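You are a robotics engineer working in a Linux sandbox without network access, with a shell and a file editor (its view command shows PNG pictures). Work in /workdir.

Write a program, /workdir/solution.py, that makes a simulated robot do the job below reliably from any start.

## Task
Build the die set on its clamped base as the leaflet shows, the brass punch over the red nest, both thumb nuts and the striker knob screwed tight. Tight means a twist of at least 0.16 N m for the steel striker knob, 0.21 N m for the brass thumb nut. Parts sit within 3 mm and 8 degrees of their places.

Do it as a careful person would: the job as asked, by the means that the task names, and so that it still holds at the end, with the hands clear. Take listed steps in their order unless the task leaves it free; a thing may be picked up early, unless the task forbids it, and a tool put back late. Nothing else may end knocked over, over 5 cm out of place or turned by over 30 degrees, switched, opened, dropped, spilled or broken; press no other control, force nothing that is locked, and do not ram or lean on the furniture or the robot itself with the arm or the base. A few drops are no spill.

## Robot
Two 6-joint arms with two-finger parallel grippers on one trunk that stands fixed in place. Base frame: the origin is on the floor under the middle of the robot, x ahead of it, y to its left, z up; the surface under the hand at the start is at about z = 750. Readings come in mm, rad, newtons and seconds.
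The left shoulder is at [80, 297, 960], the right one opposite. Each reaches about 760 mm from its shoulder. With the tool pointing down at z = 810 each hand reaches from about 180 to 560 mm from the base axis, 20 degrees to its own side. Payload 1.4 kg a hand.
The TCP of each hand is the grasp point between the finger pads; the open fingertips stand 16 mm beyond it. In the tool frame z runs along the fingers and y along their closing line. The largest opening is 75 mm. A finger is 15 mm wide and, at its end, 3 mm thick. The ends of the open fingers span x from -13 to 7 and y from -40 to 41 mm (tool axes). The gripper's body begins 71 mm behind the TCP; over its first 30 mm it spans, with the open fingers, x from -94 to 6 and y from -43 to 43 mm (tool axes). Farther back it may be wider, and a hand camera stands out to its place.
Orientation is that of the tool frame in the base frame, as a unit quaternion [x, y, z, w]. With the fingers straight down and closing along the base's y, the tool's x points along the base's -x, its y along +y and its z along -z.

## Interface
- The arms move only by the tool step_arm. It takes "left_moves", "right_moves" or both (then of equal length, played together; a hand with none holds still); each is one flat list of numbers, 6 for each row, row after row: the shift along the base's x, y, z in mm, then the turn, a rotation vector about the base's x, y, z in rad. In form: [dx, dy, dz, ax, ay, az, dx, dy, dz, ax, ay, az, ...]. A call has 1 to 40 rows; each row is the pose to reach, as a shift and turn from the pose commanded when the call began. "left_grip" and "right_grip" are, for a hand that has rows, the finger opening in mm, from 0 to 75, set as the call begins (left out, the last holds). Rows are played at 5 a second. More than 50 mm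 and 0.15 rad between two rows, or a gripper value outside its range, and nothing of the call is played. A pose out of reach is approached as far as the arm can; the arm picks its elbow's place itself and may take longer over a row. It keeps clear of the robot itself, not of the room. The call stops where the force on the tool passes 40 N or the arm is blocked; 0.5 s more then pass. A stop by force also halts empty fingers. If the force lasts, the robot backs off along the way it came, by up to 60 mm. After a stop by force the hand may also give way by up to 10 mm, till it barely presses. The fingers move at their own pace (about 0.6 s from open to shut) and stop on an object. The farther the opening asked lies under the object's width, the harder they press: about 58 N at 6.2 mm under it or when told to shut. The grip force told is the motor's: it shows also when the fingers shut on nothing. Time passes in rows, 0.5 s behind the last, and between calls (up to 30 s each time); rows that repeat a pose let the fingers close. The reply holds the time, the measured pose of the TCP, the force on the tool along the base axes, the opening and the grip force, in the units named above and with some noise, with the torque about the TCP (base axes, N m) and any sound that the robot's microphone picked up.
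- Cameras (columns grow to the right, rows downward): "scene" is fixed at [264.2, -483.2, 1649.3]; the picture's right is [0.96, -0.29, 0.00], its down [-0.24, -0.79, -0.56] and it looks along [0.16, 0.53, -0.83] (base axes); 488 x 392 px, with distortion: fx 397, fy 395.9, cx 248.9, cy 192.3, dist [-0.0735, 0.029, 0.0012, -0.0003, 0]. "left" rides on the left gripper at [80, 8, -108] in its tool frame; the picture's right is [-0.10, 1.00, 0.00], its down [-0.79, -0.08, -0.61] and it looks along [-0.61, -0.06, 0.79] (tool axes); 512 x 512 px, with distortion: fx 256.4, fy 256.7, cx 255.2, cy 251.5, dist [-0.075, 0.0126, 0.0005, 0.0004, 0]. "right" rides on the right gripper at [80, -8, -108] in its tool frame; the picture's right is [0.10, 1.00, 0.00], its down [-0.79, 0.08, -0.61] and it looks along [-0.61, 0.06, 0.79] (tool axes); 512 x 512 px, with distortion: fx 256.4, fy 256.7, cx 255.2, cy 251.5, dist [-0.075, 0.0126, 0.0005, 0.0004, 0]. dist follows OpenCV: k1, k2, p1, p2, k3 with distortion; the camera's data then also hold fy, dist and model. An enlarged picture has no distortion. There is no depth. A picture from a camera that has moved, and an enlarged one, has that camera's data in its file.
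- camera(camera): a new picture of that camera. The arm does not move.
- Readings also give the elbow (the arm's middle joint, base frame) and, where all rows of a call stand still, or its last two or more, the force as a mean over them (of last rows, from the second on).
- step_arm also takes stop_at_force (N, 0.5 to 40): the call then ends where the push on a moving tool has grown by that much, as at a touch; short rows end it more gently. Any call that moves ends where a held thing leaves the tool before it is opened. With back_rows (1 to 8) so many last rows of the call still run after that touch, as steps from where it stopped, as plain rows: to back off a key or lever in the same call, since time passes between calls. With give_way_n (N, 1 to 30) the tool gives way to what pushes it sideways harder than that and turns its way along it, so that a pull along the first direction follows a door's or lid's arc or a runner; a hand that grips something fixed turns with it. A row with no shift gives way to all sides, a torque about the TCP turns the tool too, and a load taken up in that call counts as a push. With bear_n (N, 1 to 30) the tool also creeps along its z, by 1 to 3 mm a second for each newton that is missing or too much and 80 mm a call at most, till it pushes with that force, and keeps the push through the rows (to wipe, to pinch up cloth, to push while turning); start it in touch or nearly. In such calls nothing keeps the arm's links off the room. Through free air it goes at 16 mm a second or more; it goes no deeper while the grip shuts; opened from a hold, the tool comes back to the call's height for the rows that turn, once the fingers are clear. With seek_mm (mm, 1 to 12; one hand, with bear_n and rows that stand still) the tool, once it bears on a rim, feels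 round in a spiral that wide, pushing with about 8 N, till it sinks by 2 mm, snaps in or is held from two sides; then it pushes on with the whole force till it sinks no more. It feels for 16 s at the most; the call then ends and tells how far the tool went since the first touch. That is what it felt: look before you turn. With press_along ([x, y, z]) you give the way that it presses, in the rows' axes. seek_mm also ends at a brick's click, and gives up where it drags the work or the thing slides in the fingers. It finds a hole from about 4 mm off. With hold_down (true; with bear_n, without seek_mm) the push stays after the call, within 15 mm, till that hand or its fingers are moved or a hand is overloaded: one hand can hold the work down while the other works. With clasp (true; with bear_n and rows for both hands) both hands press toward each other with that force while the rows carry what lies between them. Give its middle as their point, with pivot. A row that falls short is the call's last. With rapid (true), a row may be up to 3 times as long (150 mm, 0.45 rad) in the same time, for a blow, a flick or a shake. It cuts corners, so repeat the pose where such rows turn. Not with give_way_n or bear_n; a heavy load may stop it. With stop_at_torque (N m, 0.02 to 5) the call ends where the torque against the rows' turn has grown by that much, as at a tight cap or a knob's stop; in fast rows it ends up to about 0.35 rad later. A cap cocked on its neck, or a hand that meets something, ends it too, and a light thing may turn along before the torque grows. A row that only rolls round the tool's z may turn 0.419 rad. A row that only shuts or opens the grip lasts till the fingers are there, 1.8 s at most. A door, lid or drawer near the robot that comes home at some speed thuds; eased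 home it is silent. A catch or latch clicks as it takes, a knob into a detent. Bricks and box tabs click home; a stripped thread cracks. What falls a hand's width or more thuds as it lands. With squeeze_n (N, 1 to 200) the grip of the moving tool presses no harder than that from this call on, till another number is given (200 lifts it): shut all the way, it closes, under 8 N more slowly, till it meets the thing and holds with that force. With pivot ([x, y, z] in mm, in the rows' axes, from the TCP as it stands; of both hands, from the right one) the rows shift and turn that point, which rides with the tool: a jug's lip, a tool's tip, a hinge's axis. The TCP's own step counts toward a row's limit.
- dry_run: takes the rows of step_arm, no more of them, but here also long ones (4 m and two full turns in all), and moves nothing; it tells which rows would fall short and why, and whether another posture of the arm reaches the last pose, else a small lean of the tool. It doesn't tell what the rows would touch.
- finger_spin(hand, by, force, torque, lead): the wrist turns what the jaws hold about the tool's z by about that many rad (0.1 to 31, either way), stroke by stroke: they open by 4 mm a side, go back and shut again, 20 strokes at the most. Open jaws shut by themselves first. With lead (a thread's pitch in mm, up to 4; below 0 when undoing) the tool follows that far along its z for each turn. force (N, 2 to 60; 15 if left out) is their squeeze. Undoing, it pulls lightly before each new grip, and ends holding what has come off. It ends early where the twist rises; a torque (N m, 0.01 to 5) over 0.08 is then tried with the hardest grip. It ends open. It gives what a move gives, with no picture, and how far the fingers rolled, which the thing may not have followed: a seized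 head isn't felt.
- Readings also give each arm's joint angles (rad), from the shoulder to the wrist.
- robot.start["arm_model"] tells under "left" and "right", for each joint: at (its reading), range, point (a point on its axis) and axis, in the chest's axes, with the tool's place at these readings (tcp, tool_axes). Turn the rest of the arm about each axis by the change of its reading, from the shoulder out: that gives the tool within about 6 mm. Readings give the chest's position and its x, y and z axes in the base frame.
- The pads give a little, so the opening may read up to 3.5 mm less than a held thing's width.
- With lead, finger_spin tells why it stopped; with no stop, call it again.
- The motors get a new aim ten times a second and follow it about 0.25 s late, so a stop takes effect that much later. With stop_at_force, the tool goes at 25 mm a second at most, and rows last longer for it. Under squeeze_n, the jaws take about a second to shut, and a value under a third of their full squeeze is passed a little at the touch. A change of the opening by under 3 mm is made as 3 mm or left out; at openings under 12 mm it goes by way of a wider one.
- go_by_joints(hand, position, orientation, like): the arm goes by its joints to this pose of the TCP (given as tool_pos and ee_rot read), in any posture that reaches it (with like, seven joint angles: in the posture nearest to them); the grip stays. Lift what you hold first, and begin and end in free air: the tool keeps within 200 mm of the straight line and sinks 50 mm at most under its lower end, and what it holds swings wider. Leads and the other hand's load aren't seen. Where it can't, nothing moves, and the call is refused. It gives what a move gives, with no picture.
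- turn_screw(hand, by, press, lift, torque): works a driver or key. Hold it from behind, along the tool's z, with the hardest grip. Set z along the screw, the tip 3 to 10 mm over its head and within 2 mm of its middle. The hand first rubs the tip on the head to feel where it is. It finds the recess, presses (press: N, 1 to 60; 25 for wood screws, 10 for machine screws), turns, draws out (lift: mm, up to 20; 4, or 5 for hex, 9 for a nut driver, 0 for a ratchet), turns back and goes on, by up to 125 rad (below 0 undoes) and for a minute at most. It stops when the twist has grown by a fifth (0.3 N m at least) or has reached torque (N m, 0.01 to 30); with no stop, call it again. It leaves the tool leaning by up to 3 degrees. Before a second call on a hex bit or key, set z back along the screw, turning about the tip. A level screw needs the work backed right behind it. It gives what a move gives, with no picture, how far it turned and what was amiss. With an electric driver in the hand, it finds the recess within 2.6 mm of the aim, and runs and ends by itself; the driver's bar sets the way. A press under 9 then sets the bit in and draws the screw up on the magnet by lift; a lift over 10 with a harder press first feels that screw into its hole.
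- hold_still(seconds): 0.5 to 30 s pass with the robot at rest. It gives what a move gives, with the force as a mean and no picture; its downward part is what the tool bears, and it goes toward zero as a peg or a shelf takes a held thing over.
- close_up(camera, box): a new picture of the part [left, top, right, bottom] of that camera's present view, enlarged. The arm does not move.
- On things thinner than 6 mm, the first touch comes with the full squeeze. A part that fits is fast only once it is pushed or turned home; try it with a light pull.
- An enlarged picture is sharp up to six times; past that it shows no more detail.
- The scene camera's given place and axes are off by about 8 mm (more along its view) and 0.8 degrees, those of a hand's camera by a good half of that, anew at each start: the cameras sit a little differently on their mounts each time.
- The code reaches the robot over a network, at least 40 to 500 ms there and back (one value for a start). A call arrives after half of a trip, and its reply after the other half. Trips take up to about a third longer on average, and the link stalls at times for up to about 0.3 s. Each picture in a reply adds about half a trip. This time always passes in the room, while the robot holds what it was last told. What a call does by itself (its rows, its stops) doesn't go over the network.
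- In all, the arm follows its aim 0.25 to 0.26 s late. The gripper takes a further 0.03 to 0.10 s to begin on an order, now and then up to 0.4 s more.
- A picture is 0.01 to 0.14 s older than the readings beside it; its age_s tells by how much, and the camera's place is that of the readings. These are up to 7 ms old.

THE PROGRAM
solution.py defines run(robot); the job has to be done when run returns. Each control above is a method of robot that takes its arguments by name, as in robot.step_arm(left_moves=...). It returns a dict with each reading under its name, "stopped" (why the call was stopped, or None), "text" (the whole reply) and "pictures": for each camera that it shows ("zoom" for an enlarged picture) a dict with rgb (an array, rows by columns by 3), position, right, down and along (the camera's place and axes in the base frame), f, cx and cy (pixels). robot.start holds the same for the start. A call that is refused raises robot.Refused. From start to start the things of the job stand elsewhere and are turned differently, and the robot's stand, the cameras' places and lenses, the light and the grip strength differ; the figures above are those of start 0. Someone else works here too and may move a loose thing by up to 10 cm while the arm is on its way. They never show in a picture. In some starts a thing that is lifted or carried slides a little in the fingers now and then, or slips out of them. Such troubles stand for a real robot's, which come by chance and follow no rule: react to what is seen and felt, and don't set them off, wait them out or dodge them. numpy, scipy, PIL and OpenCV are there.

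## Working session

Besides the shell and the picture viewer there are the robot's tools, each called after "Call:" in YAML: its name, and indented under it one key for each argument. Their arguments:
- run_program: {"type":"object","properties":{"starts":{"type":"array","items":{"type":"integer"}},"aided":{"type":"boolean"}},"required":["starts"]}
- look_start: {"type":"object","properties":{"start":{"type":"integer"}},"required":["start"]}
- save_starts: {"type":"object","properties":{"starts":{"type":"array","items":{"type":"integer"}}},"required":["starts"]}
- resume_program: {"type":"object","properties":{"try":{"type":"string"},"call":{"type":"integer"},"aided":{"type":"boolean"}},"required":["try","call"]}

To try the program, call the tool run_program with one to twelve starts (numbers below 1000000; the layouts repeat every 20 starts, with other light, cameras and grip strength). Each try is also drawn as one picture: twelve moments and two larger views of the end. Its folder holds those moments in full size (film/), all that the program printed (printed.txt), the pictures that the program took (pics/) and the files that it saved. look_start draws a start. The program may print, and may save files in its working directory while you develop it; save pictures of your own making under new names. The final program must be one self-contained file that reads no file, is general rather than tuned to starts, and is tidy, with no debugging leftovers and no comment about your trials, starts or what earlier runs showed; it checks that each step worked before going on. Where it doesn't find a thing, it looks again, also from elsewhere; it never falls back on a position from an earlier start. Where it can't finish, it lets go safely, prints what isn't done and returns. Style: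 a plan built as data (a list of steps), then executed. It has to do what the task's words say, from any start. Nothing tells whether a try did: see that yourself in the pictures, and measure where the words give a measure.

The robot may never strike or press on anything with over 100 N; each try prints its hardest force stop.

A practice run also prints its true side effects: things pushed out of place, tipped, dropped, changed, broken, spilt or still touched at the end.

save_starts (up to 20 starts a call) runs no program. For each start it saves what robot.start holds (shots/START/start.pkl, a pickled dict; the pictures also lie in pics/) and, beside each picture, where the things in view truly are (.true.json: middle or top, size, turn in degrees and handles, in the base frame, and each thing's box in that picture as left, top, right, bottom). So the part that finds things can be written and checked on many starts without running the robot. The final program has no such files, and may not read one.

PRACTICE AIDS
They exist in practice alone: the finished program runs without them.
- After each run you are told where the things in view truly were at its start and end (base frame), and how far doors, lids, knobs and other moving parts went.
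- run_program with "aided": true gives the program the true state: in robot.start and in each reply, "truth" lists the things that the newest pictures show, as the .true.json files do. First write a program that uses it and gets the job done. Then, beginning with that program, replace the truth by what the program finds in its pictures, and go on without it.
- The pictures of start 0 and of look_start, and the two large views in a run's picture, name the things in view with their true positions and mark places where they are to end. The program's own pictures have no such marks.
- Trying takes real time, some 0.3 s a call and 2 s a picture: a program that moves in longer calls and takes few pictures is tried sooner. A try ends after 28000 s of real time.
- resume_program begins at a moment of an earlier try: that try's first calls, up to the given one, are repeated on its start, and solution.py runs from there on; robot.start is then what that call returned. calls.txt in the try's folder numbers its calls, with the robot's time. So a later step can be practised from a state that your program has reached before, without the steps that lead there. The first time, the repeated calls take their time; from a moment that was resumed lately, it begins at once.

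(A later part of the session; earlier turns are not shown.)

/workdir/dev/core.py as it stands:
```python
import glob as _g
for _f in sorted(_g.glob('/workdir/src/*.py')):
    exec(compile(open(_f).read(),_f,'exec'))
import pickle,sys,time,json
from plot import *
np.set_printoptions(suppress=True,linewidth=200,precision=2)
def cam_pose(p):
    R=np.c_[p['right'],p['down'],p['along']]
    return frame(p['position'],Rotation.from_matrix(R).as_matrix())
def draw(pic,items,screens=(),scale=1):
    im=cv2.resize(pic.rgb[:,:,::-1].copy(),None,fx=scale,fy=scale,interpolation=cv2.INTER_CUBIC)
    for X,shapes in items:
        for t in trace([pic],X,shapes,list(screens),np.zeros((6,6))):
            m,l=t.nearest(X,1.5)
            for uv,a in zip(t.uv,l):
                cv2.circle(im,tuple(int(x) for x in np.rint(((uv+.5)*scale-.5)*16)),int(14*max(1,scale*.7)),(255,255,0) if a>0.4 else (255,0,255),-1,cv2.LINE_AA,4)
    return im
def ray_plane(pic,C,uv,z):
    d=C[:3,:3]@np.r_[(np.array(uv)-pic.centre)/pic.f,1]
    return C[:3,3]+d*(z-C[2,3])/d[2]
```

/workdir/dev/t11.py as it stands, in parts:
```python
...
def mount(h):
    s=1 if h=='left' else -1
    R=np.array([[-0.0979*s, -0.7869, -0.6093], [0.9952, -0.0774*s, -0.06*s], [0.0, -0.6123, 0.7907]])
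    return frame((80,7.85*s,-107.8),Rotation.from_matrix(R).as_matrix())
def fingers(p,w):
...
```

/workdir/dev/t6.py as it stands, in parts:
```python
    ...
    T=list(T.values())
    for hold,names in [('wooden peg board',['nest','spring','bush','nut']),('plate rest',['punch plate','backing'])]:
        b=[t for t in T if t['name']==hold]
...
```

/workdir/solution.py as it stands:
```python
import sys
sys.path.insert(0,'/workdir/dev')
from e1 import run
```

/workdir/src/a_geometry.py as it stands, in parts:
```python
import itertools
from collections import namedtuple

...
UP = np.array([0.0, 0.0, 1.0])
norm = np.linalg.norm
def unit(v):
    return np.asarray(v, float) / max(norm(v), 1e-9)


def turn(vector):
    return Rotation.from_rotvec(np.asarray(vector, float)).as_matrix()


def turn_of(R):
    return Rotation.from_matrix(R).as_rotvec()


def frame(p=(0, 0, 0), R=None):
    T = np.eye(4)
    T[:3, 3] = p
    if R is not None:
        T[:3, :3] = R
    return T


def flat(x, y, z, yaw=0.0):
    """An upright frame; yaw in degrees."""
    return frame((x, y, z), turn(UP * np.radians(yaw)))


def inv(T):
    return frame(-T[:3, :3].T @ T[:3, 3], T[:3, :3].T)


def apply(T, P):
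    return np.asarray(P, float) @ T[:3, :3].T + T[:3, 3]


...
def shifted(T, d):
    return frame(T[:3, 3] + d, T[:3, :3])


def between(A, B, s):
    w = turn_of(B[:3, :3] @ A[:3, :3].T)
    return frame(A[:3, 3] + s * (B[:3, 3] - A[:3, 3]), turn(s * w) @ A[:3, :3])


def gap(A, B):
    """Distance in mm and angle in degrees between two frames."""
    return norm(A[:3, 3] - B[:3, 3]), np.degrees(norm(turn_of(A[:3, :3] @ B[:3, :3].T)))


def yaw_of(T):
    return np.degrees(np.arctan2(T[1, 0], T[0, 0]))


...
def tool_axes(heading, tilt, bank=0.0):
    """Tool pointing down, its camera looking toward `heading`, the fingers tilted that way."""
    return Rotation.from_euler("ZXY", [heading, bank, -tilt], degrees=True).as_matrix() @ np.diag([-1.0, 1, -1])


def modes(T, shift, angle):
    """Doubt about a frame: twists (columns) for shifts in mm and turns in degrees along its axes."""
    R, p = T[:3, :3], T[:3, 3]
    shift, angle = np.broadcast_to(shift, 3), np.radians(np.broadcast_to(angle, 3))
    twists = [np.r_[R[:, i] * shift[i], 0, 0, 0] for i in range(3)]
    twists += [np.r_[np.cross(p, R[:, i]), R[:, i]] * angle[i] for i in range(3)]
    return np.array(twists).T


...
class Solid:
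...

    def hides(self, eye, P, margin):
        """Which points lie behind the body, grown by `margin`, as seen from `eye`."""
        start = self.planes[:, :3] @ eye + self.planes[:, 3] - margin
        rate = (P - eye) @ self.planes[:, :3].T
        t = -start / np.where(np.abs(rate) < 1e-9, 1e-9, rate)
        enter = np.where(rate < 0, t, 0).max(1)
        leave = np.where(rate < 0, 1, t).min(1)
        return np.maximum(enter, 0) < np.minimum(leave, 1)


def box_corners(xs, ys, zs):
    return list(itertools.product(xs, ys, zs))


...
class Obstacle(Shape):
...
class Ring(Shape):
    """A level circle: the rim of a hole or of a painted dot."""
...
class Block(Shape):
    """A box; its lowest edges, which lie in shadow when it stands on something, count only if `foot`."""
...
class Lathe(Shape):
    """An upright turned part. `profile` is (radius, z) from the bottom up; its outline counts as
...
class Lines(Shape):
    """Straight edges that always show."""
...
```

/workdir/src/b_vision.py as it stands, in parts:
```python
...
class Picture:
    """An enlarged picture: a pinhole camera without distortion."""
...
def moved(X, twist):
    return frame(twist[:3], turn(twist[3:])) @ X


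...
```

```bash
cd /workdir && python3 - <<'E'
s=open('src/a_geometry.py').read()
s=s.replace('''    def hides(self, eye, P, margin):''','''    def skin(self, step):
        """Points all over the surface, about `step` apart."""
        spans = [np.linspace(a, b, int((b - a) / step) + 2) for a, b in zip(self.corners.min(0), self.corners.max(0))]
        grid = np.stack(np.meshgrid(*spans), -1).reshape(-1, 3)
        heights = grid @ self.planes[:, :3].T + self.planes[:, 3]
        height = heights.max(1)
        return (grid - height[:, None] * self.planes[heights.argmax(1), :3])[np.abs(height) < step / 2]

    def hides(self, eye, P, margin):''')
s=s.replace('''def modes(T, shift, angle):''','''def carry(T):
    """The matrix that takes twists from a frame to its parent."""
    R = T[:3, :3]
    return np.block([[R, np.cross(T[:3, 3], R.T).T], [np.zeros((3, 3)), R]])


def twist_of(T):
    return np.r_[T[:3, 3], turn_of(T[:3, :3])]


def modes(T, shift, angle):''')
s=s.replace('''    R, p = T[:3, :3], T[:3, 3]
    shift, angle = np.broadcast_to(shift, 3), np.radians(np.broadcast_to(angle, 3))
    twists = [np.r_[R[:, i] * shift[i], 0, 0, 0] for i in range(3)]
    twists += [np.r_[np.cross(p, R[:, i]), R[:, i]] * angle[i] for i in range(3)]
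    return np.array(twists).T
''','''    return carry(T) * np.r_[np.broadcast_to(shift, 3), np.radians(np.broadcast_to(angle, 3))]
''')
s=s.replace("import itertools\n","import functools\nimport itertools\n")
open('src/a_geometry.py','w').write(s)
E
cat > src/c_things.py <<'E'
# ---------------------------------------------------------------- the things of the job (mm)

TABLE = 750.0
BASE_TOP = 18.0
POST_X, POCKET_X, POCKET_DEPTH = 64.0, 23.0, 5.0
SHOULDER, STUD_TIP = BASE_TOP + 98.0, BASE_TOP + 116.0


class Thing:
    """A rigid thing. Its frame lies in the middle of its foot, z up; `pose` is None until it is found."""

    def __init__(self, name, shapes, width=0.0, hold=0.0, squeeze=25.0, is_round=False):
        self.name, self.shapes, self.is_round = name, shapes, is_round
        self.width, self.hold, self.squeeze = width, hold, squeeze  # where and how hard the fingers take it
        solids = [solid for shape in shapes for solid in shape.solids]
        self.corners = np.vstack([solid.corners for solid in solids])
        self.skin = np.vstack([solid.skin(6.0) for solid in solids])
        self.height = self.corners[:, 2].max()
        self.pose = None


def post(x):
    return [Lathe([(5, BASE_TOP), (5, SHOULDER - 0.8), (4.2, SHOULDER)], x=x, step=3.0),
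            Lathe([(4, SHOULDER), (4, STUD_TIP - 1), (3, STUD_TIP)], creases=(2,), x=x, step=1.2)]


def make_base():
    shapes = [Block((-87.8, 87.8), (-45.8, 37.7), (0, BASE_TOP), foot=False)]
    for s in (-1, 1):
        shapes += post(s * POST_X)
        shapes += [Ring(s * POCKET_X, -32, BASE_TOP, 7), Ring(s * POCKET_X, 0, BASE_TOP, 17.3),
                   Block(sorted((s * 81.4, s * 111.7)), (-15.6, 7.6), (BASE_TOP, BASE_TOP + 4.8), foot=False),
                   Obstacle(box_corners(sorted((s * 88, s * 111.5)), (-15.5, 7.5), (0, BASE_TOP)))]
    return Thing("base", shapes)


def make_board():
    return Thing("peg board", [Block((-88, 88), (-95, 95), (0, 8), foot=False)])


def make_block():
    return Thing("punch block", [Block((-80, 80), (-22, 22), (0, 34))])


def make_rest():
    rails = [Block(sorted((s * 38, s * 50)), (-75, 75), (4.8, 16), foot=False) for s in (-1, 1)]
    return Thing("plate rest", [Block((-70, 70), (-75, 75), (0, 4.8), foot=False)] + rails)


def make_nest(name):
    shapes = [Lathe([(15.8, 0), (15.8, 24)], creases=(1,)), Ring(0, 0, 24, 12.2)]
    return Thing(name, shapes, width=32, hold=9.0, is_round=True)


def make_spring(name):
    shapes = [Lathe([(10.7, 0), (10.7, 60)], creases=(1,)), Ring(0, 0, 60, 5.4)]
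    return Thing(name, shapes, width=22, hold=42.0, is_round=True)


def make_bush(name):
    profile = [(12, 0), (12, 7.8), (8.8, 7.8), (8.8, 28.8), (7.6, 30)]
    shapes = [Lathe(profile, creases=(1, 4), step=1.5), Ring(0, 0, 30, 5.1)]
    return Thing(name, shapes, width=18, hold=13.0, is_round=True)


def make_nut(name):
    shapes = [Lathe([(8, 0), (8, 4.5), (14.8, 4.5), (14.8, 15)], creases=(3,), step=1.5), Ring(0, 0, 15, 4.2)]
    return Thing(name, shapes, width=30, hold=3.0, is_round=True)


def make_punch(name):
    shapes = [Lathe([(6, 0), (6, 28), (9.1, 28), (9.1, 37), (8.1, 38)], creases=(4,), step=1.5)]
    return Thing(name, shapes, width=18, hold=29.5, is_round=True)


def make_knob(name):
    profile = [(4, 0), (4, 8), (13.9, 8), (13.9, 22.4), (12, 25.4), (6, 26.7), (1, 27)]
    return Thing(name, [Lathe(profile, creases=(3,), step=1.5)], width=28, hold=10.5, is_round=True)


def make_plate(name, width, thickness, holes):
    shapes = [Block((-82, 82), (-width / 2, width / 2), (0, thickness), step=3.0)]
    shapes += [Ring(x, 0, thickness, r) for x, r in holes]
    return Thing(name, shapes, width=width, hold=-2.0, squeeze=55.0)


# ---------------------------------------------------------------- the hand (tool frame)

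FINGER_TIP, FINGER_BACK = 16.0, 6.5
PAD = np.array([-1.5, 0.0, 10.0])


def nominal_mount(side):
    s = 1 if side == "left" else -1
    axes = [[-0.0979 * s, -0.7869, -0.6093], [0.9952, -0.0774 * s, -0.06 * s], [0.0, -0.6123, 0.7907]]
    return frame((80, 7.85 * s, -107.8), turn(turn_of(np.array(axes))))


@functools.lru_cache(maxsize=None)
def hand_shapes(opening):
    """The fingers from their tips up, then the gripper's body."""
    sections = [(FINGER_TIP, -6, 3), (-9, -28, 8), (-37, -52, 22), (-50, -92, 34), (-60, -92, 34)]
    shapes = []
    for pair, s in itertools.product(zip(sections, sections[1:]), (-1, 1)):
        shapes.append(Obstacle([corner for z, x, thickness in pair for corner in
                                box_corners((x, FINGER_BACK), (s * opening / 2, s * (opening / 2 + thickness)), [z])]))
    return shapes + [Obstacle(box_corners((-92, FINGER_BACK), (-47, 47), (-84, -58))),
                     Obstacle(box_corners((-90, -14), (-30, 30), (-260, -84)))]


CAMERA_SHAPES = [Obstacle(box_corners((64, 96), (-20, 20), (-124, -92))),
                 Obstacle(box_corners((-14, 64), (-12, 12), (-114, -102)))]


def finger_outline(opening):
    """The fingers' edges as the hand's own camera sees them."""
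    edges = [((2.68, 3.98, 12), (2.74, 7.69, -9)), ((2.95, 10.49, -16), (2.88, 19.76, -38)), ((4.3, 0.7, 16), (4.3, 2, 16))]
    if opening >= 40:
        edges += [((-15.24, -0.06, 12), (-52.2, 2.09, -30)), ((-4, 0, 18.2), (3, 0, 18.2))]
    edges = np.array(edges) + (3.3, opening / 2, -4.3)
    return [Lines(np.vstack([edges, edges * (1, -1, 1)]), step=1.6)]
E
cat > src/d_arm.py <<'E'
# ---------------------------------------------------------------- the arms

JOINTS = [0, 1, 3, 4, 5, 6]
BAND = np.array([1.3, 4.0, 3.0, 11.0, 10.0, 8.0]) * 1e-3  # how far friction keeps a joint off its aim
READING_NOISE, JOINT_NOISE = np.array([0.1, 0.1, 0.1, 6e-4, 6e-4, 6e-4]), 1e-3


class Chain:
    """An arm's kinematics, for many postures at once."""

    def __init__(self, model, chest):
        self.at, self.limits, points, axes = (np.array(model[k], float)[JOINTS] for k in ("at", "range", "point", "axis"))
        self.points, self.axes = apply(chest, points), axes @ chest[:3, :3].T / norm(axes, axis=1)[:, None]
        self.tool = chest @ frame(model["tcp"], turn(turn_of(np.array(model["tool_axes"]).T)))
        self.limits[2, 0] = 0.3

    def forward(self, q):
        """Tool poses, and their Jacobians about the tool point."""
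        q = np.atleast_2d(q)
        T, places, axes = np.tile(np.eye(4), (len(q), 1, 1)), [], []
        for point, axis, angle in zip(self.points, self.axes, (q - self.at).T):
            places.append(T[:, :3, :3] @ point + T[:, :3, 3])
            axes.append(T[:, :3, :3] @ axis)
            step = np.tile(np.eye(4), (len(q), 1, 1))
            step[:, :3, :3] = turn(np.outer(angle, axis))
            step[:, :3, 3] = point - step[:, :3, :3] @ point
            T = T @ step
        T = T @ self.tool
        places, axes = np.array(places), np.array(axes)
        return T, np.concatenate([np.cross(axes, T[:, :3, 3] - places), axes], axis=2).transpose(1, 2, 0)

    def pose(self, q):
        return self.forward(q)[0][0]

    def inverse(self, goals):
        """Elbow-up postures for tool poses; NaN where a pose is out of reach."""
        goals = np.reshape(goals, (-1, 4, 4))
        out = goals[:, :2, 3] - 170 * goals[:, :2, 2] - 44 * goals[:, :2, 0] - self.points[0, :2]
        now = self.points[3, :2] - self.points[0, :2]
        q = np.tile([0.0, 0.6, 1.4, 0.8, np.pi / 2, 0.0], (len(goals), 1))
        q[:, 0] = self.at[0] + self.axes[0, 2] * (np.arctan2(out[:, 1], out[:, 0]) - np.arctan2(now[1], now[0]))
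        weights, busy = np.array([1, 1, 1, 200, 200, 200.0]), np.arange(len(goals))
        for _ in range(30):
            T, J = self.forward(q[busy])
            G, J = goals[busy], J * weights[:, None]
            miss = np.c_[G[:, :3, 3] - T[:, :3, 3], turn_of(G[:, :3, :3] @ T[:, :3, :3].transpose(0, 2, 1))] * weights
            Jt = J.transpose(0, 2, 1)
            step = np.linalg.solve(Jt @ J + 20 * np.eye(6), Jt @ miss[:, :, None])[:, :, 0]
            q[busy] += step / np.maximum(1, np.abs(step).max(1, keepdims=True) / 0.4)
            q[:, 2] = np.maximum(q[:, 2], 0.2)
            busy = busy[norm(miss, axis=1) > 0.02]
            if len(busy) == 0:
                break
        q[busy] = np.nan
        return q

    def room(self, q):
        """How far each posture is from the nearest joint limit."""
        return np.nan_to_num(np.minimum(q - self.limits[:, 0], self.limits[:, 1] - q).min(-1), nan=-1.0)


class Trouble(Exception):
    """A step didn't go as it should."""


def eased(n):
    return (1 - np.cos(np.linspace(0, np.pi, n + 1)[1:])) / 2


class Arm:
    """One arm. `q` is what the motors read; the joints truly stand at `q + offsets`."""

    def __init__(self, robot, side):
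        self.robot, self.side = robot, side
        chest = frame(robot.start["chest position"], turn(turn_of(np.array(robot.start["chest axes"]).T)))
        self.chain = Chain(robot.start["arm_model"][side], chest)
        self.mount = nominal_mount(side)
        self.offsets, self.sag, self.way = np.zeros(6), np.zeros(6), np.zeros(6)
        self.read(robot.start)
        self.aim = self.q.copy()
        self.held = self.grip = None  # the part in the hand, and its pose in the tool frame

    def read(self, reply):
        self.stopped = reply.get("stopped")
        self.width = reply[self.side + "_width"]
        self.force, self.moment = np.array(reply[self.side + "_ft_force"]), np.array(reply[self.side + "_moment"])
        q = np.array(reply[self.side + "_joint angles"], float)[JOINTS]
        R = Rotation.from_quat(reply[self.side + "_ee_rot"]).as_matrix()
        (T,), (J,) = self.chain.forward(q)
        miss = np.r_[reply[self.side + "_tool_pos"] - T[:3, 3], turn_of(R @ T[:3, :3].T)] / READING_NOISE
        J = J / READING_NOISE[:, None]
        self.q = q + np.linalg.solve(J.T @ J + np.eye(6) / JOINT_NOISE ** 2, J.T @ miss)

    def tool(self):
        return self.chain.pose(self.q + self.offsets)

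    def camera(self):
        return self.tool() @ self.mount

    def postures(self, poses):
        return self.chain.inverse(poses) - self.offsets

    def room(self, poses):
        return self.chain.room(self.postures(poses))

    def play(self, aims, opening=None, **options):
        """Send joint aims as rows; False if the robot stopped the call."""
        for first in range(0, len(aims), 40):
            part = np.array(aims[first:first + 40])
            start, poses = self.chain.pose(self.aim), self.chain.forward(part)[0]
            rows = np.c_[poses[:, :3, 3] - start[:3, 3], turn_of(poses[:, :3, :3] @ start[:3, :3].T)]
            call = {self.side + "_moves": rows.ravel().tolist(), **options}
            if opening is not None:
                call[self.side + "_grip"] = float(np.clip(opening, 0, 75))
            self.read(self.robot.step_arm(**call))
            self.aim = part[-1]
            if self.stopped:
                self.aim, self.way = self.q + self.sag, np.zeros(6)
                return False
        return True

    def follow(self, path, free=True, **options):
        """Run through postures, each aim led by the joints' friction. In free air, learn how the arm sags."""
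        if self.chain.room(path).min() < 0:
            raise Trouble("a pose is out of reach")
        aims, mark = [], self.q
        for q in path:
            moves = np.abs(q - mark) > 0.15 * BAND
            self.way, mark = np.where(moves, np.sign(q - mark), self.way), np.where(moves, q, mark)
            aims.append(q + self.way * BAND + self.sag)
        done = self.play(aims + aims[-1:], **options)
        if done and free:
            self.sag += 0.5 * np.clip(path[-1] - self.q, -0.02, 0.02)
        return done

    def travel(self, q, pace=1.0, **options):
        """Go to a posture by the joints."""
        poses = self.chain.forward(np.linspace(self.q, q, 21))[0]
        longest = max(max(d / 42, angle / 7) for d, angle in map(gap, poses, poses[1:]))
        rows = max(2, int(np.ceil(20 * longest * np.pi / 2 / pace)))
        return self.follow(self.q + np.outer(eased(rows), q - self.q), **options)

    def slide(self, goal, speed=60.0, **options):
        """Take the tool straight to a pose, at a mean speed in mm/s."""
        start = self.tool()
        distance, angle = gap(start, goal)
        rows = max(2, int(np.ceil(max(5 * distance / speed, angle / 4.5))))
        return self.follow(self.postures([between(start, goal, s) for s in eased(rows)]), **options)

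    def trim(self, goal, point, within=0.3):
        """Bring a point of the tool frame over its place at `goal` with the wrist, which doesn't stick and slip."""
        for _ in range(3):
            (T,), (J,) = self.chain.forward(self.q + self.offsets)
            miss = (apply(goal, point) - apply(T, point))[:2]
            if norm(miss) < within:
                return
            rates = (J[:3] + np.cross(J[3:].T, T[:3, :3] @ point).T)[:2, 3:5]
            step = np.r_[0, 0, 0, np.linalg.solve(rates.T @ rates + 900 * np.eye(2), rates.T @ miss), 0]
            way = np.where(np.abs(step) > 5e-4, np.sign(step), self.way)
            aim, self.way = self.aim + step + (way - self.way) * BAND, way
            self.play([aim, aim])

    def set_fingers(self, opening, **options):
        return self.play([self.aim], opening, **options)

    def picture(self, points, margin=12.0):
        """An enlarged picture that holds these points of the camera's frame."""
        points = points[points[:, 2] > 25]
        flat_on = points[:, :2] / points[:, 2:]
        uv = np.clip(256 + 256 * flat_on * (1 - 0.06 * np.minimum((flat_on ** 2).sum(1, keepdims=True), 2)), 0, 511)
        half = int(np.clip(np.ptp(uv, axis=0).max() / 2 + margin, 42, 255))
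        u, v = np.clip((uv.min(0) + uv.max(0)) / 2, half, 511 - half).astype(int).tolist()
        reply = self.robot.close_up(camera=self.side, box=[u - half, v - half, u + half, v + half])
        self.read(reply)
        return Picture(reply["pictures"]["zoom"])
E
cat > src/e_scene.py <<'E'
# ---------------------------------------------------------------- what is where

OFFSET_DOUBT = np.radians([0.8, 1.0, 1.2, 2.5, 2.5, 2.5])
MODEL_SHIFT, MODEL_TURN = 0.7, 0.2  # what the joint offsets leave unexplained, mm and degrees


class Scene:
    """The things' poses and the arms' joint offsets, estimated together by a Kalman filter."""

    def __init__(self, arms, things):
        self.arms, self.things = arms, things
        self.slots = {item: slice(6 * i, 6 * i + 6) for i, item in enumerate(arms + things)}
        self.spread = np.zeros((6 * len(self.slots),) * 2)
        for arm in arms:
            self.spread[self.slots[arm], self.slots[arm]] = np.diag(OFFSET_DOUBT ** 2)

    def put(self, thing, pose, shift, angle, on=None):
        """Believe a thing to be at a pose, within a doubt along its own axes; `on` is what carries it."""
        slot = self.slots[thing]
        self.spread[slot], self.spread[:, slot], thing.pose = 0, 0, pose
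        if on is not None:
            link = carry(inv(pose) @ on.pose)
            self.spread[slot] = link @ self.spread[self.slots[on]]
            self.spread[:, slot] = self.spread[:, self.slots[on]] @ link.T
        doubt = modes(np.eye(4), shift, angle)
        self.spread[slot, slot] += doubt @ doubt.T

    def standing(self, but=()):
        return [t for t in self.things if t.pose is not None and t not in but]

    def screens(self, arm, thing):
        """All that can hide a thing from an arm's camera."""
        view, tool = inv(arm.camera()), inv(arm.mount)
        screens = [(tool, hand_shapes(round(arm.width)), 0.6)]
        if arm.held is not None and arm.held is not thing:
            screens.append((tool @ arm.grip, arm.held.shapes, 0.6))
        return screens + [(view @ t.pose, t.shapes, -0.6) for t in self.standing(but=[thing])]

    def expect(self, arm, thing):
        """A thing's pose in the camera's frame, how that depends on the state, and the doubt about it."""
        (T,), (J,) = arm.chain.forward(arm.q + arm.offsets)
        view = inv(T @ arm.mount)
        X = view @ thing.pose
        H = np.zeros((6, len(self.spread)))
        H[:, self.slots[thing]] = carry(X)
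        H[:, self.slots[arm]] = -carry(view @ frame(T[:3, 3])) @ J
        loose = modes(inv(arm.mount), MODEL_SHIFT, MODEL_TURN)
        return X, H, H @ self.spread @ H.T + loose @ loose.T

    def sight(self, arm, thing, pictures, least=0.35):
        """Fit a thing to pictures and learn from it; its pose as this arm sees it now, or None."""
        X, H, S = self.expect(arm, thing)
        found = fit(pictures, X, thing.shapes, np.linalg.cholesky(S), self.screens(arm, thing))
        if found.share < least or found.count < 12:
            return None
        gain = self.spread @ H.T @ np.linalg.inv(S)
        change = gain @ twist_of(found.pose @ inv(X))
        self.spread -= gain @ (S - found.doubt @ found.doubt.T) @ gain.T
        for each in self.arms:
            each.offsets = each.offsets + change[self.slots[each]]
        for each in self.standing():
            each.pose = each.pose @ moved(np.eye(4), change[self.slots[each]])
        return arm.camera() @ found.pose

    def picture(self, arm, *things):
        view = inv(arm.camera())
        return arm.picture(np.vstack([apply(inv(arm.mount) @ arm.grip if t is arm.held else view @ t.pose, t.corners)
                                      for t in things]))

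    def clearance(self, poses, opening, but=()):
        """For each tool pose, how far the hand stays from all that stands about, up to 12 mm."""
        points = np.vstack([apply(t.pose, t.skin) for t in self.standing(but)])
        solids = [shape.solids[0] for shape in hand_shapes(round(opening)) + CAMERA_SHAPES]
        corners, out = np.vstack([solid.corners for solid in solids[2:]]), []
        for T in poses:
            P = apply(inv(T), points[norm(points - T[:3, 3], axis=1) < 200])
            P = P[P[:, 2] < FINGER_TIP + 12]
            least = min(12.0, apply(T, corners)[:, 2].min() - TABLE)
            for i, solid in enumerate(solids):
                near = P[(np.abs(P - solid.middle) < np.ptp(solid.corners, axis=0) / 2 + 12).all(1)]
                if len(near):
                    least = min(least, solid.distance(near).min() + (6.0 if i < 2 else 0.0))
            out.append(least)
        return np.array(out)
E
cat > dev/t15.py <<'E'
from core import *
def build():
    T={'base':make_base(),'board':make_board(),'block':make_block(),'rest':make_rest()}
    for n in ('red nest','blue nest'): T[n]=make_nest(n)
    for i in '12': T['spring '+i]=make_spring('spring '+i); T['bush '+i]=make_bush('bush '+i); T['nut '+i]=make_nut('nut '+i)
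    for n in ('brass punch','black punch'): T[n]=make_punch(n)
    T['knob']=make_knob('knob')
    T['silver']=make_plate('silver',40,12,[(-64,9.33),(64,9.33),(-23,6.34),(23,6.34)])
    T['green']=make_plate('green',34,10,[(-64,5.43),(64,5.43),(0,4.29)])
    return T
def grip_of(part,tilt,bank=0):
    R=tool_axes(0,tilt,bank); t=np.radians(tilt)
    return frame(UP*(part.hold+(FINGER_TIP-PAD[2])*np.cos(t)+(FINGER_BACK-PAD[0])*np.sin(t))-R@PAD,R)
if __name__=='__main__':
    s=pickle.load(open('../shots/0/start.pkl','rb'))
    class R: start=s
    arms=[Arm(R,'left'),Arm(R,'right')]; T=build(); S=Scene(arms,list(T.values()))
    B=flat(481,12,750,-90); T['base'].pose=B
    seq=[('red nest',-23,13,25),('blue nest',23,13,25),('spring 1',-64,18,126),('spring 2',64,18,126),('bush 1',-64,78,66),('bush 2',64,78,66),('silver',0,86,58),('brass punch',-23,70,38),('black punch',23,70,38),('green',0,108,36),('nut 1',-64,118,26),('nut 2',64,118,26),('knob',0,110,18)]
    hs=np.arange(-120,121,15)
    for n,x,z,lift in seq:
        p=T[n]; W=B@frame((x,0,z)); print(n); t0=time.time()
        for arm in (arms if n in('silver','green','brass punch','black punch','nut 2','knob') else arms[:1]):
          for tilt in (10,20,30,40,50):
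            H=hs if p.is_round else np.array([-90,90])
            P=np.array([frame(W[:3,3])@flat(0,0,0,h)@grip_of(p,tilt) for h in H])
            room=np.minimum(arm.room(P),arm.room([shifted(a,UP*lift) for a in P])); ok=room>0.08
            c=np.full(len(H),np.nan); c[ok]=S.clearance(P[ok],p.width+8)
            if (c>-3).any(): print('  ',arm.side[0],tilt,' '.join('%d:%.0f'%(h,a) for h,a in zip(H,c) if a>-3))
        p.pose=W
    print(time.time()-t0)
E
cd dev && python3 t15.py
```

```text
red nest
   l 10 -105:0 -90:2 -75:0 -45:1
   l 20 -105:-3 -90:-1 -75:-3
   l 40 45:-1 60:2
   l 50 15:-1 30:7 45:3
blue nest
   l 10 45:1
   l 30 -105:-2 -75:-2
   l 40 -120:2 -105:6 -75:6 -60:2 -45:-1
   l 50 -45:1 -30:1 -15:-1
spring 1
   l 20 -90:6 -75:6 -60:6 -45:6 -30:6 -15:6 0:6 15:6 30:6
   l 30 -90:10 -75:10 -60:10 -45:10 -30:10 -15:10 0:10 15:10 30:10 45:10
   l 40 -105:10 -90:10 -75:10 -60:10 -45:10 -30:10 -15:10 0:10 15:10 30:10 45:10
   l 50 -105:10 -90:10 -75:10 -60:10 -45:10 -30:10 -15:10 0:10 15:10 30:10 45:10
spring 2
   l 30 -75:8 -60:10 -45:10 -30:10 -15:10 0:10
   l 40 -75:8 -60:10 -45:10 -30:10 -15:10 0:10 15:10
   l 50 -105:3 -75:3 -60:10 -45:10 -30:10 -15:10 0:10 15:10
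bush 1
   l 10 -90:8 -75:8 -60:8 -45:8 -30:8 -15:8 0:8 15:8 30:8
   l 20 -105:8 -90:8 -75:8 -60:8 -45:8 -30:8 -15:8 0:8 15:8 30:8 45:8
   l 30 -105:9 -90:8 -75:9 -60:8 -45:8 -30:8 -15:9 0:8 15:9 30:8 45:8
   l 40 -105:9 -90:8 -75:9 -60:8 -45:8 -30:8 -15:9 0:8 15:9 30:8 45:8
   l 50 -105:9 -90:9 -75:9 -60:8 -45:9 -30:8 -15:9 0:9 15:9 30:8 45:9
bush 2
   l 30 -90:7 -75:9 -60:8 -45:8 -30:8 -15:9 0:8
   l 40 -75:9 -60:8 -45:8 -30:8 -15:9 0:8 15:9
   l 50 -105:5 -75:5 -60:8 -45:9 -30:8 -15:9 0:9 15:9
silver
   l 20 -90:12
   l 30 -90:12
   l 40 -90:12
   l 50 -90:1
   r 20 90:12
   r 30 90:12
   r 40 90:12
   r 50 90:1
brass punch
   l 10 -75:7 -60:7 -45:8 -30:6 -15:7 0:8
   l 20 -105:8 -90:7 -75:8 -60:7 -45:7 -30:4 -15:7 0:8 15:8 30:7 45:7
   l 30 -105:7 -90:9 -75:7 -60:7 -45:1 -30:4 -15:8 0:8 15:8 30:8 45:8
   l 40 -105:4 -90:8 -75:4 -60:1 -45:-2 -30:4 -15:8 0:7 15:8 30:8 45:7
   l 50 -105:-1 -90:7 -75:-1 -30:4 -15:7 0:9 15:7 30:8 45:8
   r 20 15:8 30:7 45:7 60:7
   r 30 -15:8 0:8 15:8 30:8 45:8 60:8 75:8 90:8
   r 40 -30:4 -15:8 0:7 15:8 30:8 45:7 60:8 75:8 90:9 105:8
   r 50 -30:4 -15:7 0:9 15:7 30:8 45:8 60:8 75:8 90:8 105:8
black punch
   l 20 -90:7 -75:8 -60:7 -45:7 -30:7 -15:8 0:8 15:7
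   l 30 -105:8 -90:8 -75:8 -60:8 -45:8 -30:8 -15:8 0:8 15:8 30:4
   l 40 -105:8 -90:9 -75:8 -60:8 -45:7 -30:8 -15:8 0:7 15:8 30:4
   l 50 -105:8 -90:8 -75:8 -60:8 -45:8 -30:8 -15:7 0:9 15:7 30:4
   r 20 -30:7 -15:8 0:8 15:7 30:4 45:7 60:7 75:8 90:7
   r 30 -30:8 -15:8 0:8 15:8 30:4 45:1 60:7 75:7 90:9 105:7
   r 40 -30:8 -15:8 0:7 15:8 30:4 45:-2 60:1 75:4 90:8 105:4
   r 50 -30:8 -15:7 0:9 15:7 30:4 75:-1 90:7 105:-1
green
   l 20 -90:12
   l 30 -90:12
   l 40 -90:12
   l 50 -90:12
   r 20 90:12
   r 30 90:12
   r 40 90:12
   r 50 90:12
nut 1
   l 10 -105:9 -90:9 -75:9 -60:9 -45:9 -30:9 -15:9 0:9 15:9 30:9 45:9
   l 20 -105:9 -90:9 -75:9 -60:9 -45:9 -30:9 -15:8 0:9 15:9 30:8 45:9
   l 30 -105:9 -90:10 -75:9 -60:9 -45:8 -30:9 -15:8 0:9 15:8 30:9 45:9
   l 40 -105:9 -90:9 -75:9 -60:8 -45:9 -30:9 -15:9 0:10 15:9 30:9 45:9
   l 50 -105:9 -90:8 -75:9 -60:9 -45:8 -30:9 -15:9 0:8 15:8 30:8 45:9
nut 2
   l 30 -90:9 -75:9 -60:9 -45:9 -30:9 -15:8 0:9
   l 40 -90:10 -75:9 -60:9 -45:9 -30:9 -15:9 0:10 15:9
   l 50 -105:1 -75:1 -60:9 -45:9 -30:8 -15:8 0:8 15:9
   r 10 -15:9 0:9 15:9 30:9 45:9 60:9 75:9
   r 20 -45:9 -30:8 -15:9 0:9 15:8 30:9 45:9 60:9 75:9 90:9 105:9
   r 30 -45:9 -30:9 -15:8 0:9 15:8 30:9 45:8 60:9 75:9 90:10 105:9
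   r 40 -45:9 -30:9 -15:9 0:10 15:9 30:9 45:9 60:8 75:9 90:9 105:9
   r 50 -45:9 -30:8 -15:8 0:8 15:9 30:9 45:8 60:9 75:9 90:8 105:9
knob
   l 20 -90:8 -75:8 -60:9 -45:9 -30:8 -15:8 0:8 15:8 30:8
   l 30 -105:8 -90:9 -75:8 -60:8 -45:8 -30:8 -15:8 0:9 15:8 30:8
   l 40 -105:9 -90:9 -75:9 -60:8 -45:9 -30:9 -15:9 0:9 15:9 30:9
   l 50 -105:8 -90:8 -75:8 -60:9 -45:8 -30:8 -15:8 0:8 15:8 30:8
   r 20 -15:8 0:8 15:8 30:8 45:9 60:9 75:8 90:8
   r 30 -30:8 -15:8 0:9 15:8 30:8 45:8 60:8 75:8 90:9 105:8
   r 40 -30:9 -15:9 0:9 15:9 30:9 45:9 60:8 75:9 90:9 105:9
   r 50 -30:8 -15:8 0:8 15:8 30:8 45:8 60:9 75:8 90:8 105:8
0.37886571884155273
```

```bash
cd /workdir/dev && cat > t16.py <<'E'
from t15 import *
s=pickle.load(open('../shots/0/start.pkl','rb'))
class R: start=s
arms=[Arm(R,'left'),Arm(R,'right')]; T=build(); S=Scene(arms,list(T.values()))
B=flat(481,12,750,-90); T['base'].pose=B
hs=np.arange(-130,71,10)
for n,x,z,lift in [('red nest',-23,13,20),('blue nest',23,13,20)]:
    p=T[n]; p.hold=12; W=B@frame((x,0,z)); print(n); arm=arms[0]; print('  ',''.join('%5d'%h for h in hs))
    for tilt in range(0,61,5):
        P=np.array([frame(W[:3,3])@flat(0,0,0,h)@grip_of(p,tilt) for h in hs])
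        room=np.minimum(arm.room(P),arm.room([shifted(a,UP*lift) for a in P])); ok=room>0.08
        c=np.full(len(hs),-99.); c[ok]=S.clearance(P[ok],p.width+6)
        print('%2d'%tilt,''.join('%5.0f'%a if a>-3 else '    x' if a>-99 else '     ' for a in c))
    p.pose=W
E
python3 t16.py
```

```text
red nest
    -130 -120 -110 -100  -90  -80  -70  -60  -50  -40  -30  -20  -10    0   10   20   30   40   50   60   70
 0    -2    x    x    x    x                                                      x    x    x    x    x    x
 5    -2    x    x    x   -2    x    x    x   -2    5    0    x    x    x    x    x    x    x    x    x    x
10    -2    x   -1    2    5    2   -1    x   -2   -1    x    x    x    x    x    x    x    x    x    x    x
15     x   -1    1    3    3    3    1   -1    x    x    x    x    x    x    x    x    x    x    x    x    x
20     x    x    x   -2   -2   -2    x    x    x    x    x    x    x    x    x    x    x    x    x    x    x
25     x    x    x    x    x    x    x    x    x    x    x    x    x    x    x    x    x    x    x    x    x
30     x    x    x    x    x    x    x    x    x    x    x    x    x    x    x    x    x    x    x    x     
35          x    x    x    x    x    x    x    x    x    x    x    x    x    x    x    x    x    x   -2     
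40          x    x    x    x    x    x    x    x    x    x    x    x    x    x    x    x   -2    0    4     
45          x    x    x    x    x    x    x    x    x    x    x    x    x    x   -3   -1    4    4          
50          x    x    x    x    x    x    x    x    x    x    x    x    x   -2    2    8    5    3          
55               x    x    x    x    x    x    x    x    x    x    x   -2    4   10   11    4    2          
60               x    x    x    x    x    x    x    x    x    x   -2    1    1    1    1    1   -0          
blue nest
    -130 -120 -110 -100  -90  -80  -70  -60  -50  -40  -30  -20  -10    0   10   20   30   40   50   60   70
 0     x                                                                                              x    x
 5     x    x                                                                                   -2    x    x
10     x    x    x    x    x    x    x    x    x    x    x    x    x    x    x    x    x   -1   -2    x   -1
15          x    x    x    x    x    x    x    x    x    x    x    x    x    x    x    x    x    x          
20          x    x    x    x    x    x    x    x    x    x    x    x    x    x    x    x    x    x          
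25          x    x    x    x    x    x    x    x    x    x    x    x    x    x    x    x    x    x          
30          x   -0   -1    x   -1   -0    x    x    x    x    x    x    x    x    x    x    x    x          
35         -2    2   -1    x   -1    2   -2    x    x    x    x    x    x    x    x    x    x               
40          4    7   -1    x   -1    7    4    0   -2    x    x    x    x    x    x    x    x               
45          1   -1   -2    x   -2   -1    1    4    4   -1   -3    x    x    x    x    x    x               
50               x    x    x    x    x   -2    3    3    3    2   -2    x    x    x    x    x               
55               x    x    x    x    x    x    2    2    2    2    4   -2    x    x    x    x               
60               x    x    x    x    x    x   -0    1    1    1    1    1   -2    x    x    x               
```

```bash
cd /workdir && sed -i 's/return Thing(name, shapes, width=32, hold=9.0, is_round=True)/return Thing(name, shapes, width=32, hold=11.0, is_round=True)/' src/c_things.py && cat > src/g_skills.py <<'E'
# ---------------------------------------------------------------- moving about, picking and placing

SAFE = TABLE + STUD_TIP + 14  # the hand travels above this height
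HOVER = TABLE + 80  # and above this one it is clear of all loose things


def grip_pose(part, heading, tilt, bank=0.0):
    """The tool's pose in a part's frame: the fingers' lowest corner comes down to the part's `hold`."""
    R, t = tool_axes(heading, tilt, bank), np.radians(tilt)
    rise = (FINGER_TIP - PAD[2]) * np.cos(t) + (FINGER_BACK - PAD[0]) * np.sin(t)
    return frame(UP * (part.hold + rise) - R @ PAD, R)


def viewpoint(arm, target, heading, tilt, distance):
    """A tool pose from which the camera has `target` in the part of its view that the fingers leave free."""
    R = tool_axes(heading, tilt)
    return frame(target - R @ apply(arm.mount, unit([0, -0.42, 1]) * distance), R)


def lowest(arm, poses):
    points = [shape.solids[0].corners for shape in hand_shapes(75) + CAMERA_SHAPES]
    if arm.held is not None:
        points.append(apply(arm.grip, arm.held.corners))
    return min(apply(T, np.vstack(points))[:, 2].min() for T in poses)


def raised(arm, pose, height):
    """The pose lifted till the hand is above a height, and drawn toward the shoulder if reach calls for it."""
    pose = shifted(pose, UP * max(0.0, height - lowest(arm, [pose])))
    back = unit((arm.chain.points[0] - pose[:3, 3]) * (1, 1, 0))
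    options = np.array([shifted(pose, back * d) for d in range(0, 160, 8)])
    return options[np.argmax(arm.room(options) > 0.06)]


def go_over(arm, goal, opening=None):
    """Rise, travel over everything, and come down to a pose."""
    for extra in (0, 15, 30, 60):
        start, end = raised(arm, arm.tool(), SAFE + extra), raised(arm, goal, SAFE + extra)
        if lowest(arm, arm.chain.forward(np.linspace(*arm.chain.inverse([start, end]), 12))[0]) > SAFE - 4:
            break
    if gap(start, arm.tool())[0] > 3:
        arm.slide(start, 120)
    arm.travel(arm.postures(end)[0], 0.7 if arm.held else 1.0, opening=opening)
    if gap(end, goal)[0] > 1:
        arm.slide(goal, 90)


def find_fingers(arm):
    """Measure how the camera sits on the hand."""
    shapes = finger_outline(arm.width)
    picture = arm.picture(apply(inv(arm.mount), shapes[0].points), margin=25)
    found = fit([picture], inv(arm.mount), shapes, modes(inv(arm.mount), 4.0, 0.15))
    if found.share > 0.6:
        arm.mount = inv(found.pose)


def ease(arm, scene, poses, lift, opening, but):
    """How well each tool pose suits: reachable, also when lifted, and clear of things."""
    poses = np.array(poses)
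    room = np.minimum(arm.room(poses), arm.room([shifted(T, UP * lift) for T in poses]))
    score, within = np.full(len(poses), -np.inf), room > 0.07
    clear = scene.clearance(poses[within], opening, but)
    score[within] = np.minimum(clear, 7) + 3 * np.minimum(clear - 1, 0) + 14 * np.minimum(room[within], 0.3)
    return score


def see_held(arm, scene, pictures, shift=1.0, angle=2.0):
    """Measure how the part lies in the fingers."""
    part, tool = arm.held, inv(arm.mount)
    X = tool @ arm.grip
    doubt = modes(tool @ frame(PAD), (shift, 0.25, shift), (0.3, angle, 0.3))
    found = fit(pictures, X, part.shapes, doubt, scene.screens(arm, part))
    if found.share > 0.35:
        arm.grip = arm.mount @ found.pose
    return found.share > 0.35
E
cat > dev/dbg.py <<'E'
"""development hooks: log every fit, keep the pictures"""
import core,pickle,os,cv2,numpy as np,sys,inspect
from core import *
LOGF=None; FITS=[]; ROBOT=[None]; NOW=[0]; TRUTH={}; REP=[]
def log(*a):
    global LOGF
    if LOGF is None: LOGF=open('log.txt','w')
    print('%4d %6.1f'%(len(REP),NOW[0]),*[np.round(x,2).tolist() if isinstance(x,np.ndarray) else round(x,2) if isinstance(x,float) else x for x in a],file=LOGF,flush=True)
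class Spy:
    def __init__(s,r): s._r=r; s.start=r.start; s.Refused=r.Refused; s._note(r.start)
    def _note(s,rep):
        NOW[0]=rep.get('t',NOW[0])
        if rep.get('truth'): TRUTH['now']=rep['truth']
    def __getattr__(s,n):
        f=getattr(s._r,n)
        def g(**k):
            rep=f(**k); s._note(rep)
            REP.append((n,k,{a:b for a,b in rep.items() if a!='pictures'}))
            extra=[l for l in rep['text'].split('\n') if not l.startswith(('t:','left','right','chest'))]
            if n!='close_up' and (rep.get('stopped') or extra): log('   !!',n,rep.get('stopped'),extra)
            return rep
        return g
_fit=core.fit
def fit_spy(pictures,X,shapes,doubt,screens=()):
    f=_fit(pictures,X,shapes,doubt,screens)
    L=sys._getframe(1).f_locals; th=L.get('thing') or L.get('part'); name=th.name if th else 'fingers'
    d=inv(X)@f.pose; k=len(FITS)
    log('   fit#%d'%k,name,'share',float(f.share),'n',int(f.count),'moved',d[:3,3],np.degrees(turn_of(d[:3,:3])).round(1),'f',[int(p.f) for p in pictures])
    os.makedirs('fits',exist_ok=True)
    arm=L.get('arm')
    FITS.append(dict(name=name,X0=X,X=f.pose,doubt0=doubt,doubt=f.doubt,share=f.share,call=len(REP),side=arm.side,q=arm.q.copy(),offsets=arm.offsets.copy(),mount=arm.mount.copy(),width=arm.width,held=arm.held.name if arm.held else None,grip=arm.grip,pics=[p.key for p in pictures],by=sys._getframe(1).f_code.co_name))
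    for i,p in enumerate(pictures): cv2.imwrite('fits/%03d_%d.jpg'%(k,i),draw(p,[(f.pose,shapes)],screens))
    pickle.dump(list(screens),open('fits/%03d.scr'%k,'wb')) if 0 else None
    return f
core.fit=fit_spy
_P=core.Picture.__init__; NP=[0]
def pinit(s,data):
    _P(s,data); os.makedirs('raw',exist_ok=True); k=NP[0]; NP[0]+=1
    cv2.imwrite('raw/%03d.png'%k,data['rgb'][:,:,::-1]); s.key=(k,s.f,*s.centre)
core.Picture.__init__=pinit
def save():
    pickle.dump(FITS,open('fits.pkl','wb')); pickle.dump(REP,open('rep.pkl','wb'))
E
cat > dev/e2.py <<'E'
import dbg
from dbg import log
from core import *
from t15 import build
NAMES={'red nest':'red nest','blue nest':'blue nest','yellow die spring':'spring','bronze bush':'bush','brass thumb nut':'nut','brass punch':'brass punch','black punch':'black punch','steel striker knob':'knob','silver punch plate':'silver','green backing plate':'green','plate rest':'rest','wooden peg board':'board','punch block':'block'}
def from_truth(S,T,truth):
    used=set()
    for t in truth:
        n=NAMES.get(t['name'])
        if n is None: continue
        if n not in T: n=n+' 1' if n+' 1' not in used else n+' 2'
        used.add(n)
        S.put(T[n],flat(t['centre'][0],t['centre'][1],t['foot_top_z'][0],t['yaw']),(1,1,.7),(.2,.2,0 if T[n].is_round else 1))
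def look(S,arm,*things):
    p=S.picture(arm,*things); return [S.sight(arm,t,[p]) for t in things]
def survey(S,arm,base):
    s=1 if arm.side=='left' else -1
    for h,t,d in ((-35,15,270),(-85,35,260),(15,35,260)):
        go_over(arm,viewpoint(arm,apply(base.pose,(0,0,50)),h*s,t,d)); look(S,arm,base)
        log('offsets',np.degrees(arm.offsets),'base',base.pose[:3,3],yaw_of(base.pose))
def choose(S,arm,part,target,lift,tilts=range(15,56,5)):
    best=[]; hs=np.arange(-130,131,10)
    for tilt in tilts:
        a=ease(arm,S,[frame(part.pose[:3,3])@grip_pose(part,h,tilt) for h in hs],45,part.width+14,[part])-0.01*np.abs(hs)
        b=ease(arm,S,[frame(target[:3,3])@grip_pose(part,h,tilt) for h in hs],lift,part.width+6,[part])-0.01*np.abs(hs+30)
        best.append((a.max()+b.max()-0.04*abs(tilt-22),tilt,hs[a.argmax()],hs[b.argmax()],a.max(),b.max()))
    r=max(best); log('choose',part.name,np.array(r)); return r[1:4]
def pick(S,arm,part,tilt,h,fixture):
    G=grip_pose(part,0,tilt)
    def goal(seen,up): return seen@flat(0,0,up,h-yaw_of(seen))@G
    go_over(arm,raised(arm,goal(part.pose,0),HOVER),opening=part.width+14)
    look(S,arm,fixture); seen,=look(S,arm,part)
    arm.slide(goal(seen,part.height-part.hold+4)); seen,=look(S,arm,part)
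    arm.slide(goal(seen,0),25); arm.trim(goal(seen,0),PAD,0.5)
    s2,=look(S,arm,part); seen=seen if s2 is None else s2
    log('at part',(inv(goal(seen,0))@arm.tool())[:3,3],'F',arm.force)
    arm.set_fingers(0,squeeze_n=part.squeeze); log('closed',arm.width,'F',arm.force)
    arm.grip=inv(arm.tool())@seen@flat(0,0,0,h-yaw_of(seen)); arm.grip[1,3]=0; arm.held=part; part.pose=None
    see_held(arm,S,[S.picture(arm,part)],1.5,2)
    log('grip',(arm.grip@G)[:3,3],np.degrees(turn_of((arm.grip@G)[:3,:3])))
    arm.slide(shifted(arm.tool(),UP*32),25,free=False); log('lifted',arm.width,'F',arm.force)
    see_held(arm,S,[S.picture(arm,part)],1.5,3)
    log('grip',(arm.grip@G)[:3,3],np.degrees(turn_of((arm.grip@G)[:3,:3])))
def place(S,arm,onto,seat,entry,h,release=True):
    part=arm.held; ref=[onto.pose]
    def goal(up): return ref[0]@flat(seat[0],seat[1],seat[2]+up,h-yaw_of(ref[0]))@inv(arm.grip)
    def rel():
        X=inv(ref[0])@arm.tool()@arm.grip; return X[:3,3]-seat,np.degrees(X[:2,2])
    def both():
        pics=[S.picture(arm,onto),arm.picture(np.vstack([apply(inv(arm.mount)@arm.grip,part.corners),apply(inv(arm.camera())@ref[0],[np.array(seat)+UP*max(0,min(entry,rel()[0][2])-12)])]))]
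        see_held(arm,S,pics); s=S.sight(arm,onto,pics,0.25)
        if s is not None: ref[0]=s
        log('rel',*rel(),'F',arm.force,'w',arm.width)
    go_over(arm,goal(entry+14)); both()
    arm.slide(goal(entry+3),25); both()
    arm.trim(goal(entry+3),arm.grip[:3,3]); log('trimmed',*rel())
    for up in [u for u in (entry-2,entry-5,entry-10,entry-20,20,6) if 3<u<entry and (u<=entry-20 or u in(entry-2,entry-5,entry-10))]+[2,0,-1.5,-3]:
        arm.slide(goal(up),25,free=False); log('down',up,*rel(),'F',arm.force)
        if rel()[0][2]>up+2.2 or arm.force[2]>14: break
    both()
    if not release: return
    arm.set_fingers(part.width+6); log('opened',arm.width,arm.force)
    S.put(part,onto.pose@frame(seat),(.5,.5,2),(1,1,0),onto); arm.held=None
    arm.slide(shifted(arm.tool(),UP*25),30,free=False)
    look(S,arm,onto); look(S,arm,part); X=inv(onto.pose)@part.pose; log('placed',part.name,X[:3,3]-seat,np.degrees(X[:2,2]))
def run(robot):
    robot=dbg.Spy(robot)
    try:
        L,R=arms=[Arm(robot,'left'),Arm(robot,'right')]; T=build(); S=Scene(arms,list(T.values()))
        from_truth(S,T,robot.start['truth']); base=T['base']
        S.put(base,flat(481,12,750,-90),(4,4,.3),(.1,.1,1.5))
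        find_fingers(L)
        go_over(R,frame((300,-350,1000),tool_axes(0,20)))
        survey(S,L,base)
        for n,x,z,e in [('red nest',-23,13,5),('blue nest',23,13,5),('spring 1',-64,18,116),('spring 2',64,18,116),('bush 1',-64,78,56),('bush 2',64,78,56)]:
            tilt,h0,h1=choose(S,L,T[n],base.pose@frame((x,0,z)),e+16)
            pick(S,L,T[n],tilt,h0,T['board']); place(S,L,base,np.array([x,0,z]),e,h1)
    finally: dbg.save()
E
sed -i 's/e1/e2/' solution.py; python3 - <<'E'
import pickle,json
print(json.load(open('/workdir/shots/0/pics/000_scene.true.json'))['things'][2])
S=pickle.load(open('/workdir/runs/004_start0/shots.pkl','rb')); print(type(S[0]['truth']),str(S[0]['truth'])[:300])
E
```

```text
{'name': 'red nest', 'centre': [406.0, 131.0, 771.0], 'size': [32.0, 32.0, 24.0], 'yaw': -64.0, 'tilt': 0, 'foot_top_z': [759.0, 783.0], 'box': [222, 178, 234, 192]}
<class 'list'> [{'name': 'silver punch plate', 'centre': [475.0, -261.0, 772.0], 'size': [164.0, 40.0, 12.0], 'yaw': -61.0, 'tilt': 0, 'foot_top_z': [766.0, 778.0]}, {'name': 'green backing plate', 'centre': [550.0, -220.0, 771.0], 'size': [164.0, 34.0, 10.0], 'yaw': -61.0, 'tilt': 0, 'foot_top_z': [766.0, 776.0]}
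```

Call:
run_program:
  starts: [0]
  aided: true

```text
start 0: the program crashed; ended at 0 s after 1 calls; force stops 0; side effects: none; picture: runs/008_start0/film.png
truly, at the start (base frame, mm): silver punch plate middle [475.0, -261.0, 772.0], turned -61.0 degrees; green backing plate middle [550.0, -220.0, 771.0], turned -61.0 degrees; red nest middle [406.0, 131.0, 771.0], turned -64.0 degrees; yellow die spring middle [469.0, 287.0, 789.0], turned -64.0 degrees; bronze bush middle [517.0, 181.0, 774.0], turned -64.0 degrees; brass punch middle [619.0, -8.0, 775.0], turned -85.0 degrees; blue nest middle [358.0, 232.0, 771.0], turned -64.0 degrees; yellow die spring middle [494.0, 235.0, 789.0], turned -64.0 degrees; bronze bush middle [463.0, 156.0, 774.0], turned -64.0 degrees; black punch middle [610.0, 101.0, 775.0], turned -85.0 degrees; steel striker knob middle [614.0, 47.0, 789.0], turned -85.0 degrees; brass thumb nut middle [413.0, 260.0, 766.0], turned -64.0 degrees; brass thumb nut middle [438.0, 208.0, 766.0], turned -64.0 degrees; plate rest middle [515.0, -239.0, 758.0], turned -61.0 degrees; wooden peg board middle [436.0, 207.0, 763.0], turned -64.0 degrees; steel weight middle [460.0, 434.0, 759.0], turned -90.0 degrees
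truly, at the end (base frame, mm): silver punch plate middle [475.0, -261.0, 772.0], turned -61.0 degrees; green backing plate middle [550.0, -220.0, 771.0], turned -61.0 degrees; red nest middle [406.0, 131.0, 771.0], turned -64.0 degrees; yellow die spring middle [469.0, 287.0, 789.0], turned -64.0 degrees; bronze bush middle [517.0, 181.0, 774.0], turned -64.0 degrees; brass punch middle [619.0, -8.0, 775.0], turned -85.0 degrees; blue nest middle [358.0, 232.0, 771.0], turned -64.0 degrees; yellow die spring middle [494.0, 235.0, 789.0], turned -64.0 degrees; bronze bush middle [463.0, 156.0, 774.0], turned -64.0 degrees; black punch middle [610.0, 101.0, 775.0], turned -85.0 degrees; steel striker knob middle [614.0, 47.0, 789.0], turned -85.0 degrees; brass thumb nut middle [413.0, 260.0, 766.0], turned -64.0 degrees; brass thumb nut middle [438.0, 208.0, 766.0], turned -64.0 degrees; plate rest middle [515.0, -239.0, 758.0], turned -61.0 degrees; wooden peg board middle [436.0, 207.0, 763.0], turned -64.0 degrees; steel weight middle [460.0, 434.0, 759.0], turned -90.0 degrees
Traceback (most recent call last):
  File "/workdir/dev/e2.py", line 72, in run
    find_fingers(L)
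    ~~~~~~~~~~~~^^^
  File "/workdir/src/g_skills.py", line 51, in find_fingers
    picture = arm.picture(apply(inv(arm.mount), shapes[0].points), margin=25)
  File "/workdir/src/d_arm.py", line 174, in picture
    self.read(reply)
    ~~~~~~~~~^^^^^^^
  File "/workdir/src/d_arm.py", line 85, in read
    self.width = reply[self.side + "_width"]
                 ~~~~~^^^^^^^^^^^^^^^^^^^^^^
KeyError: 'left_width'
```

```bash
cd /workdir && cat $(ls -d runs/* | tail -1)/log.txt | cut -c1-150 | head -90
```

```text
cat: runs/008_start0/log.txt: No such file or directory
```

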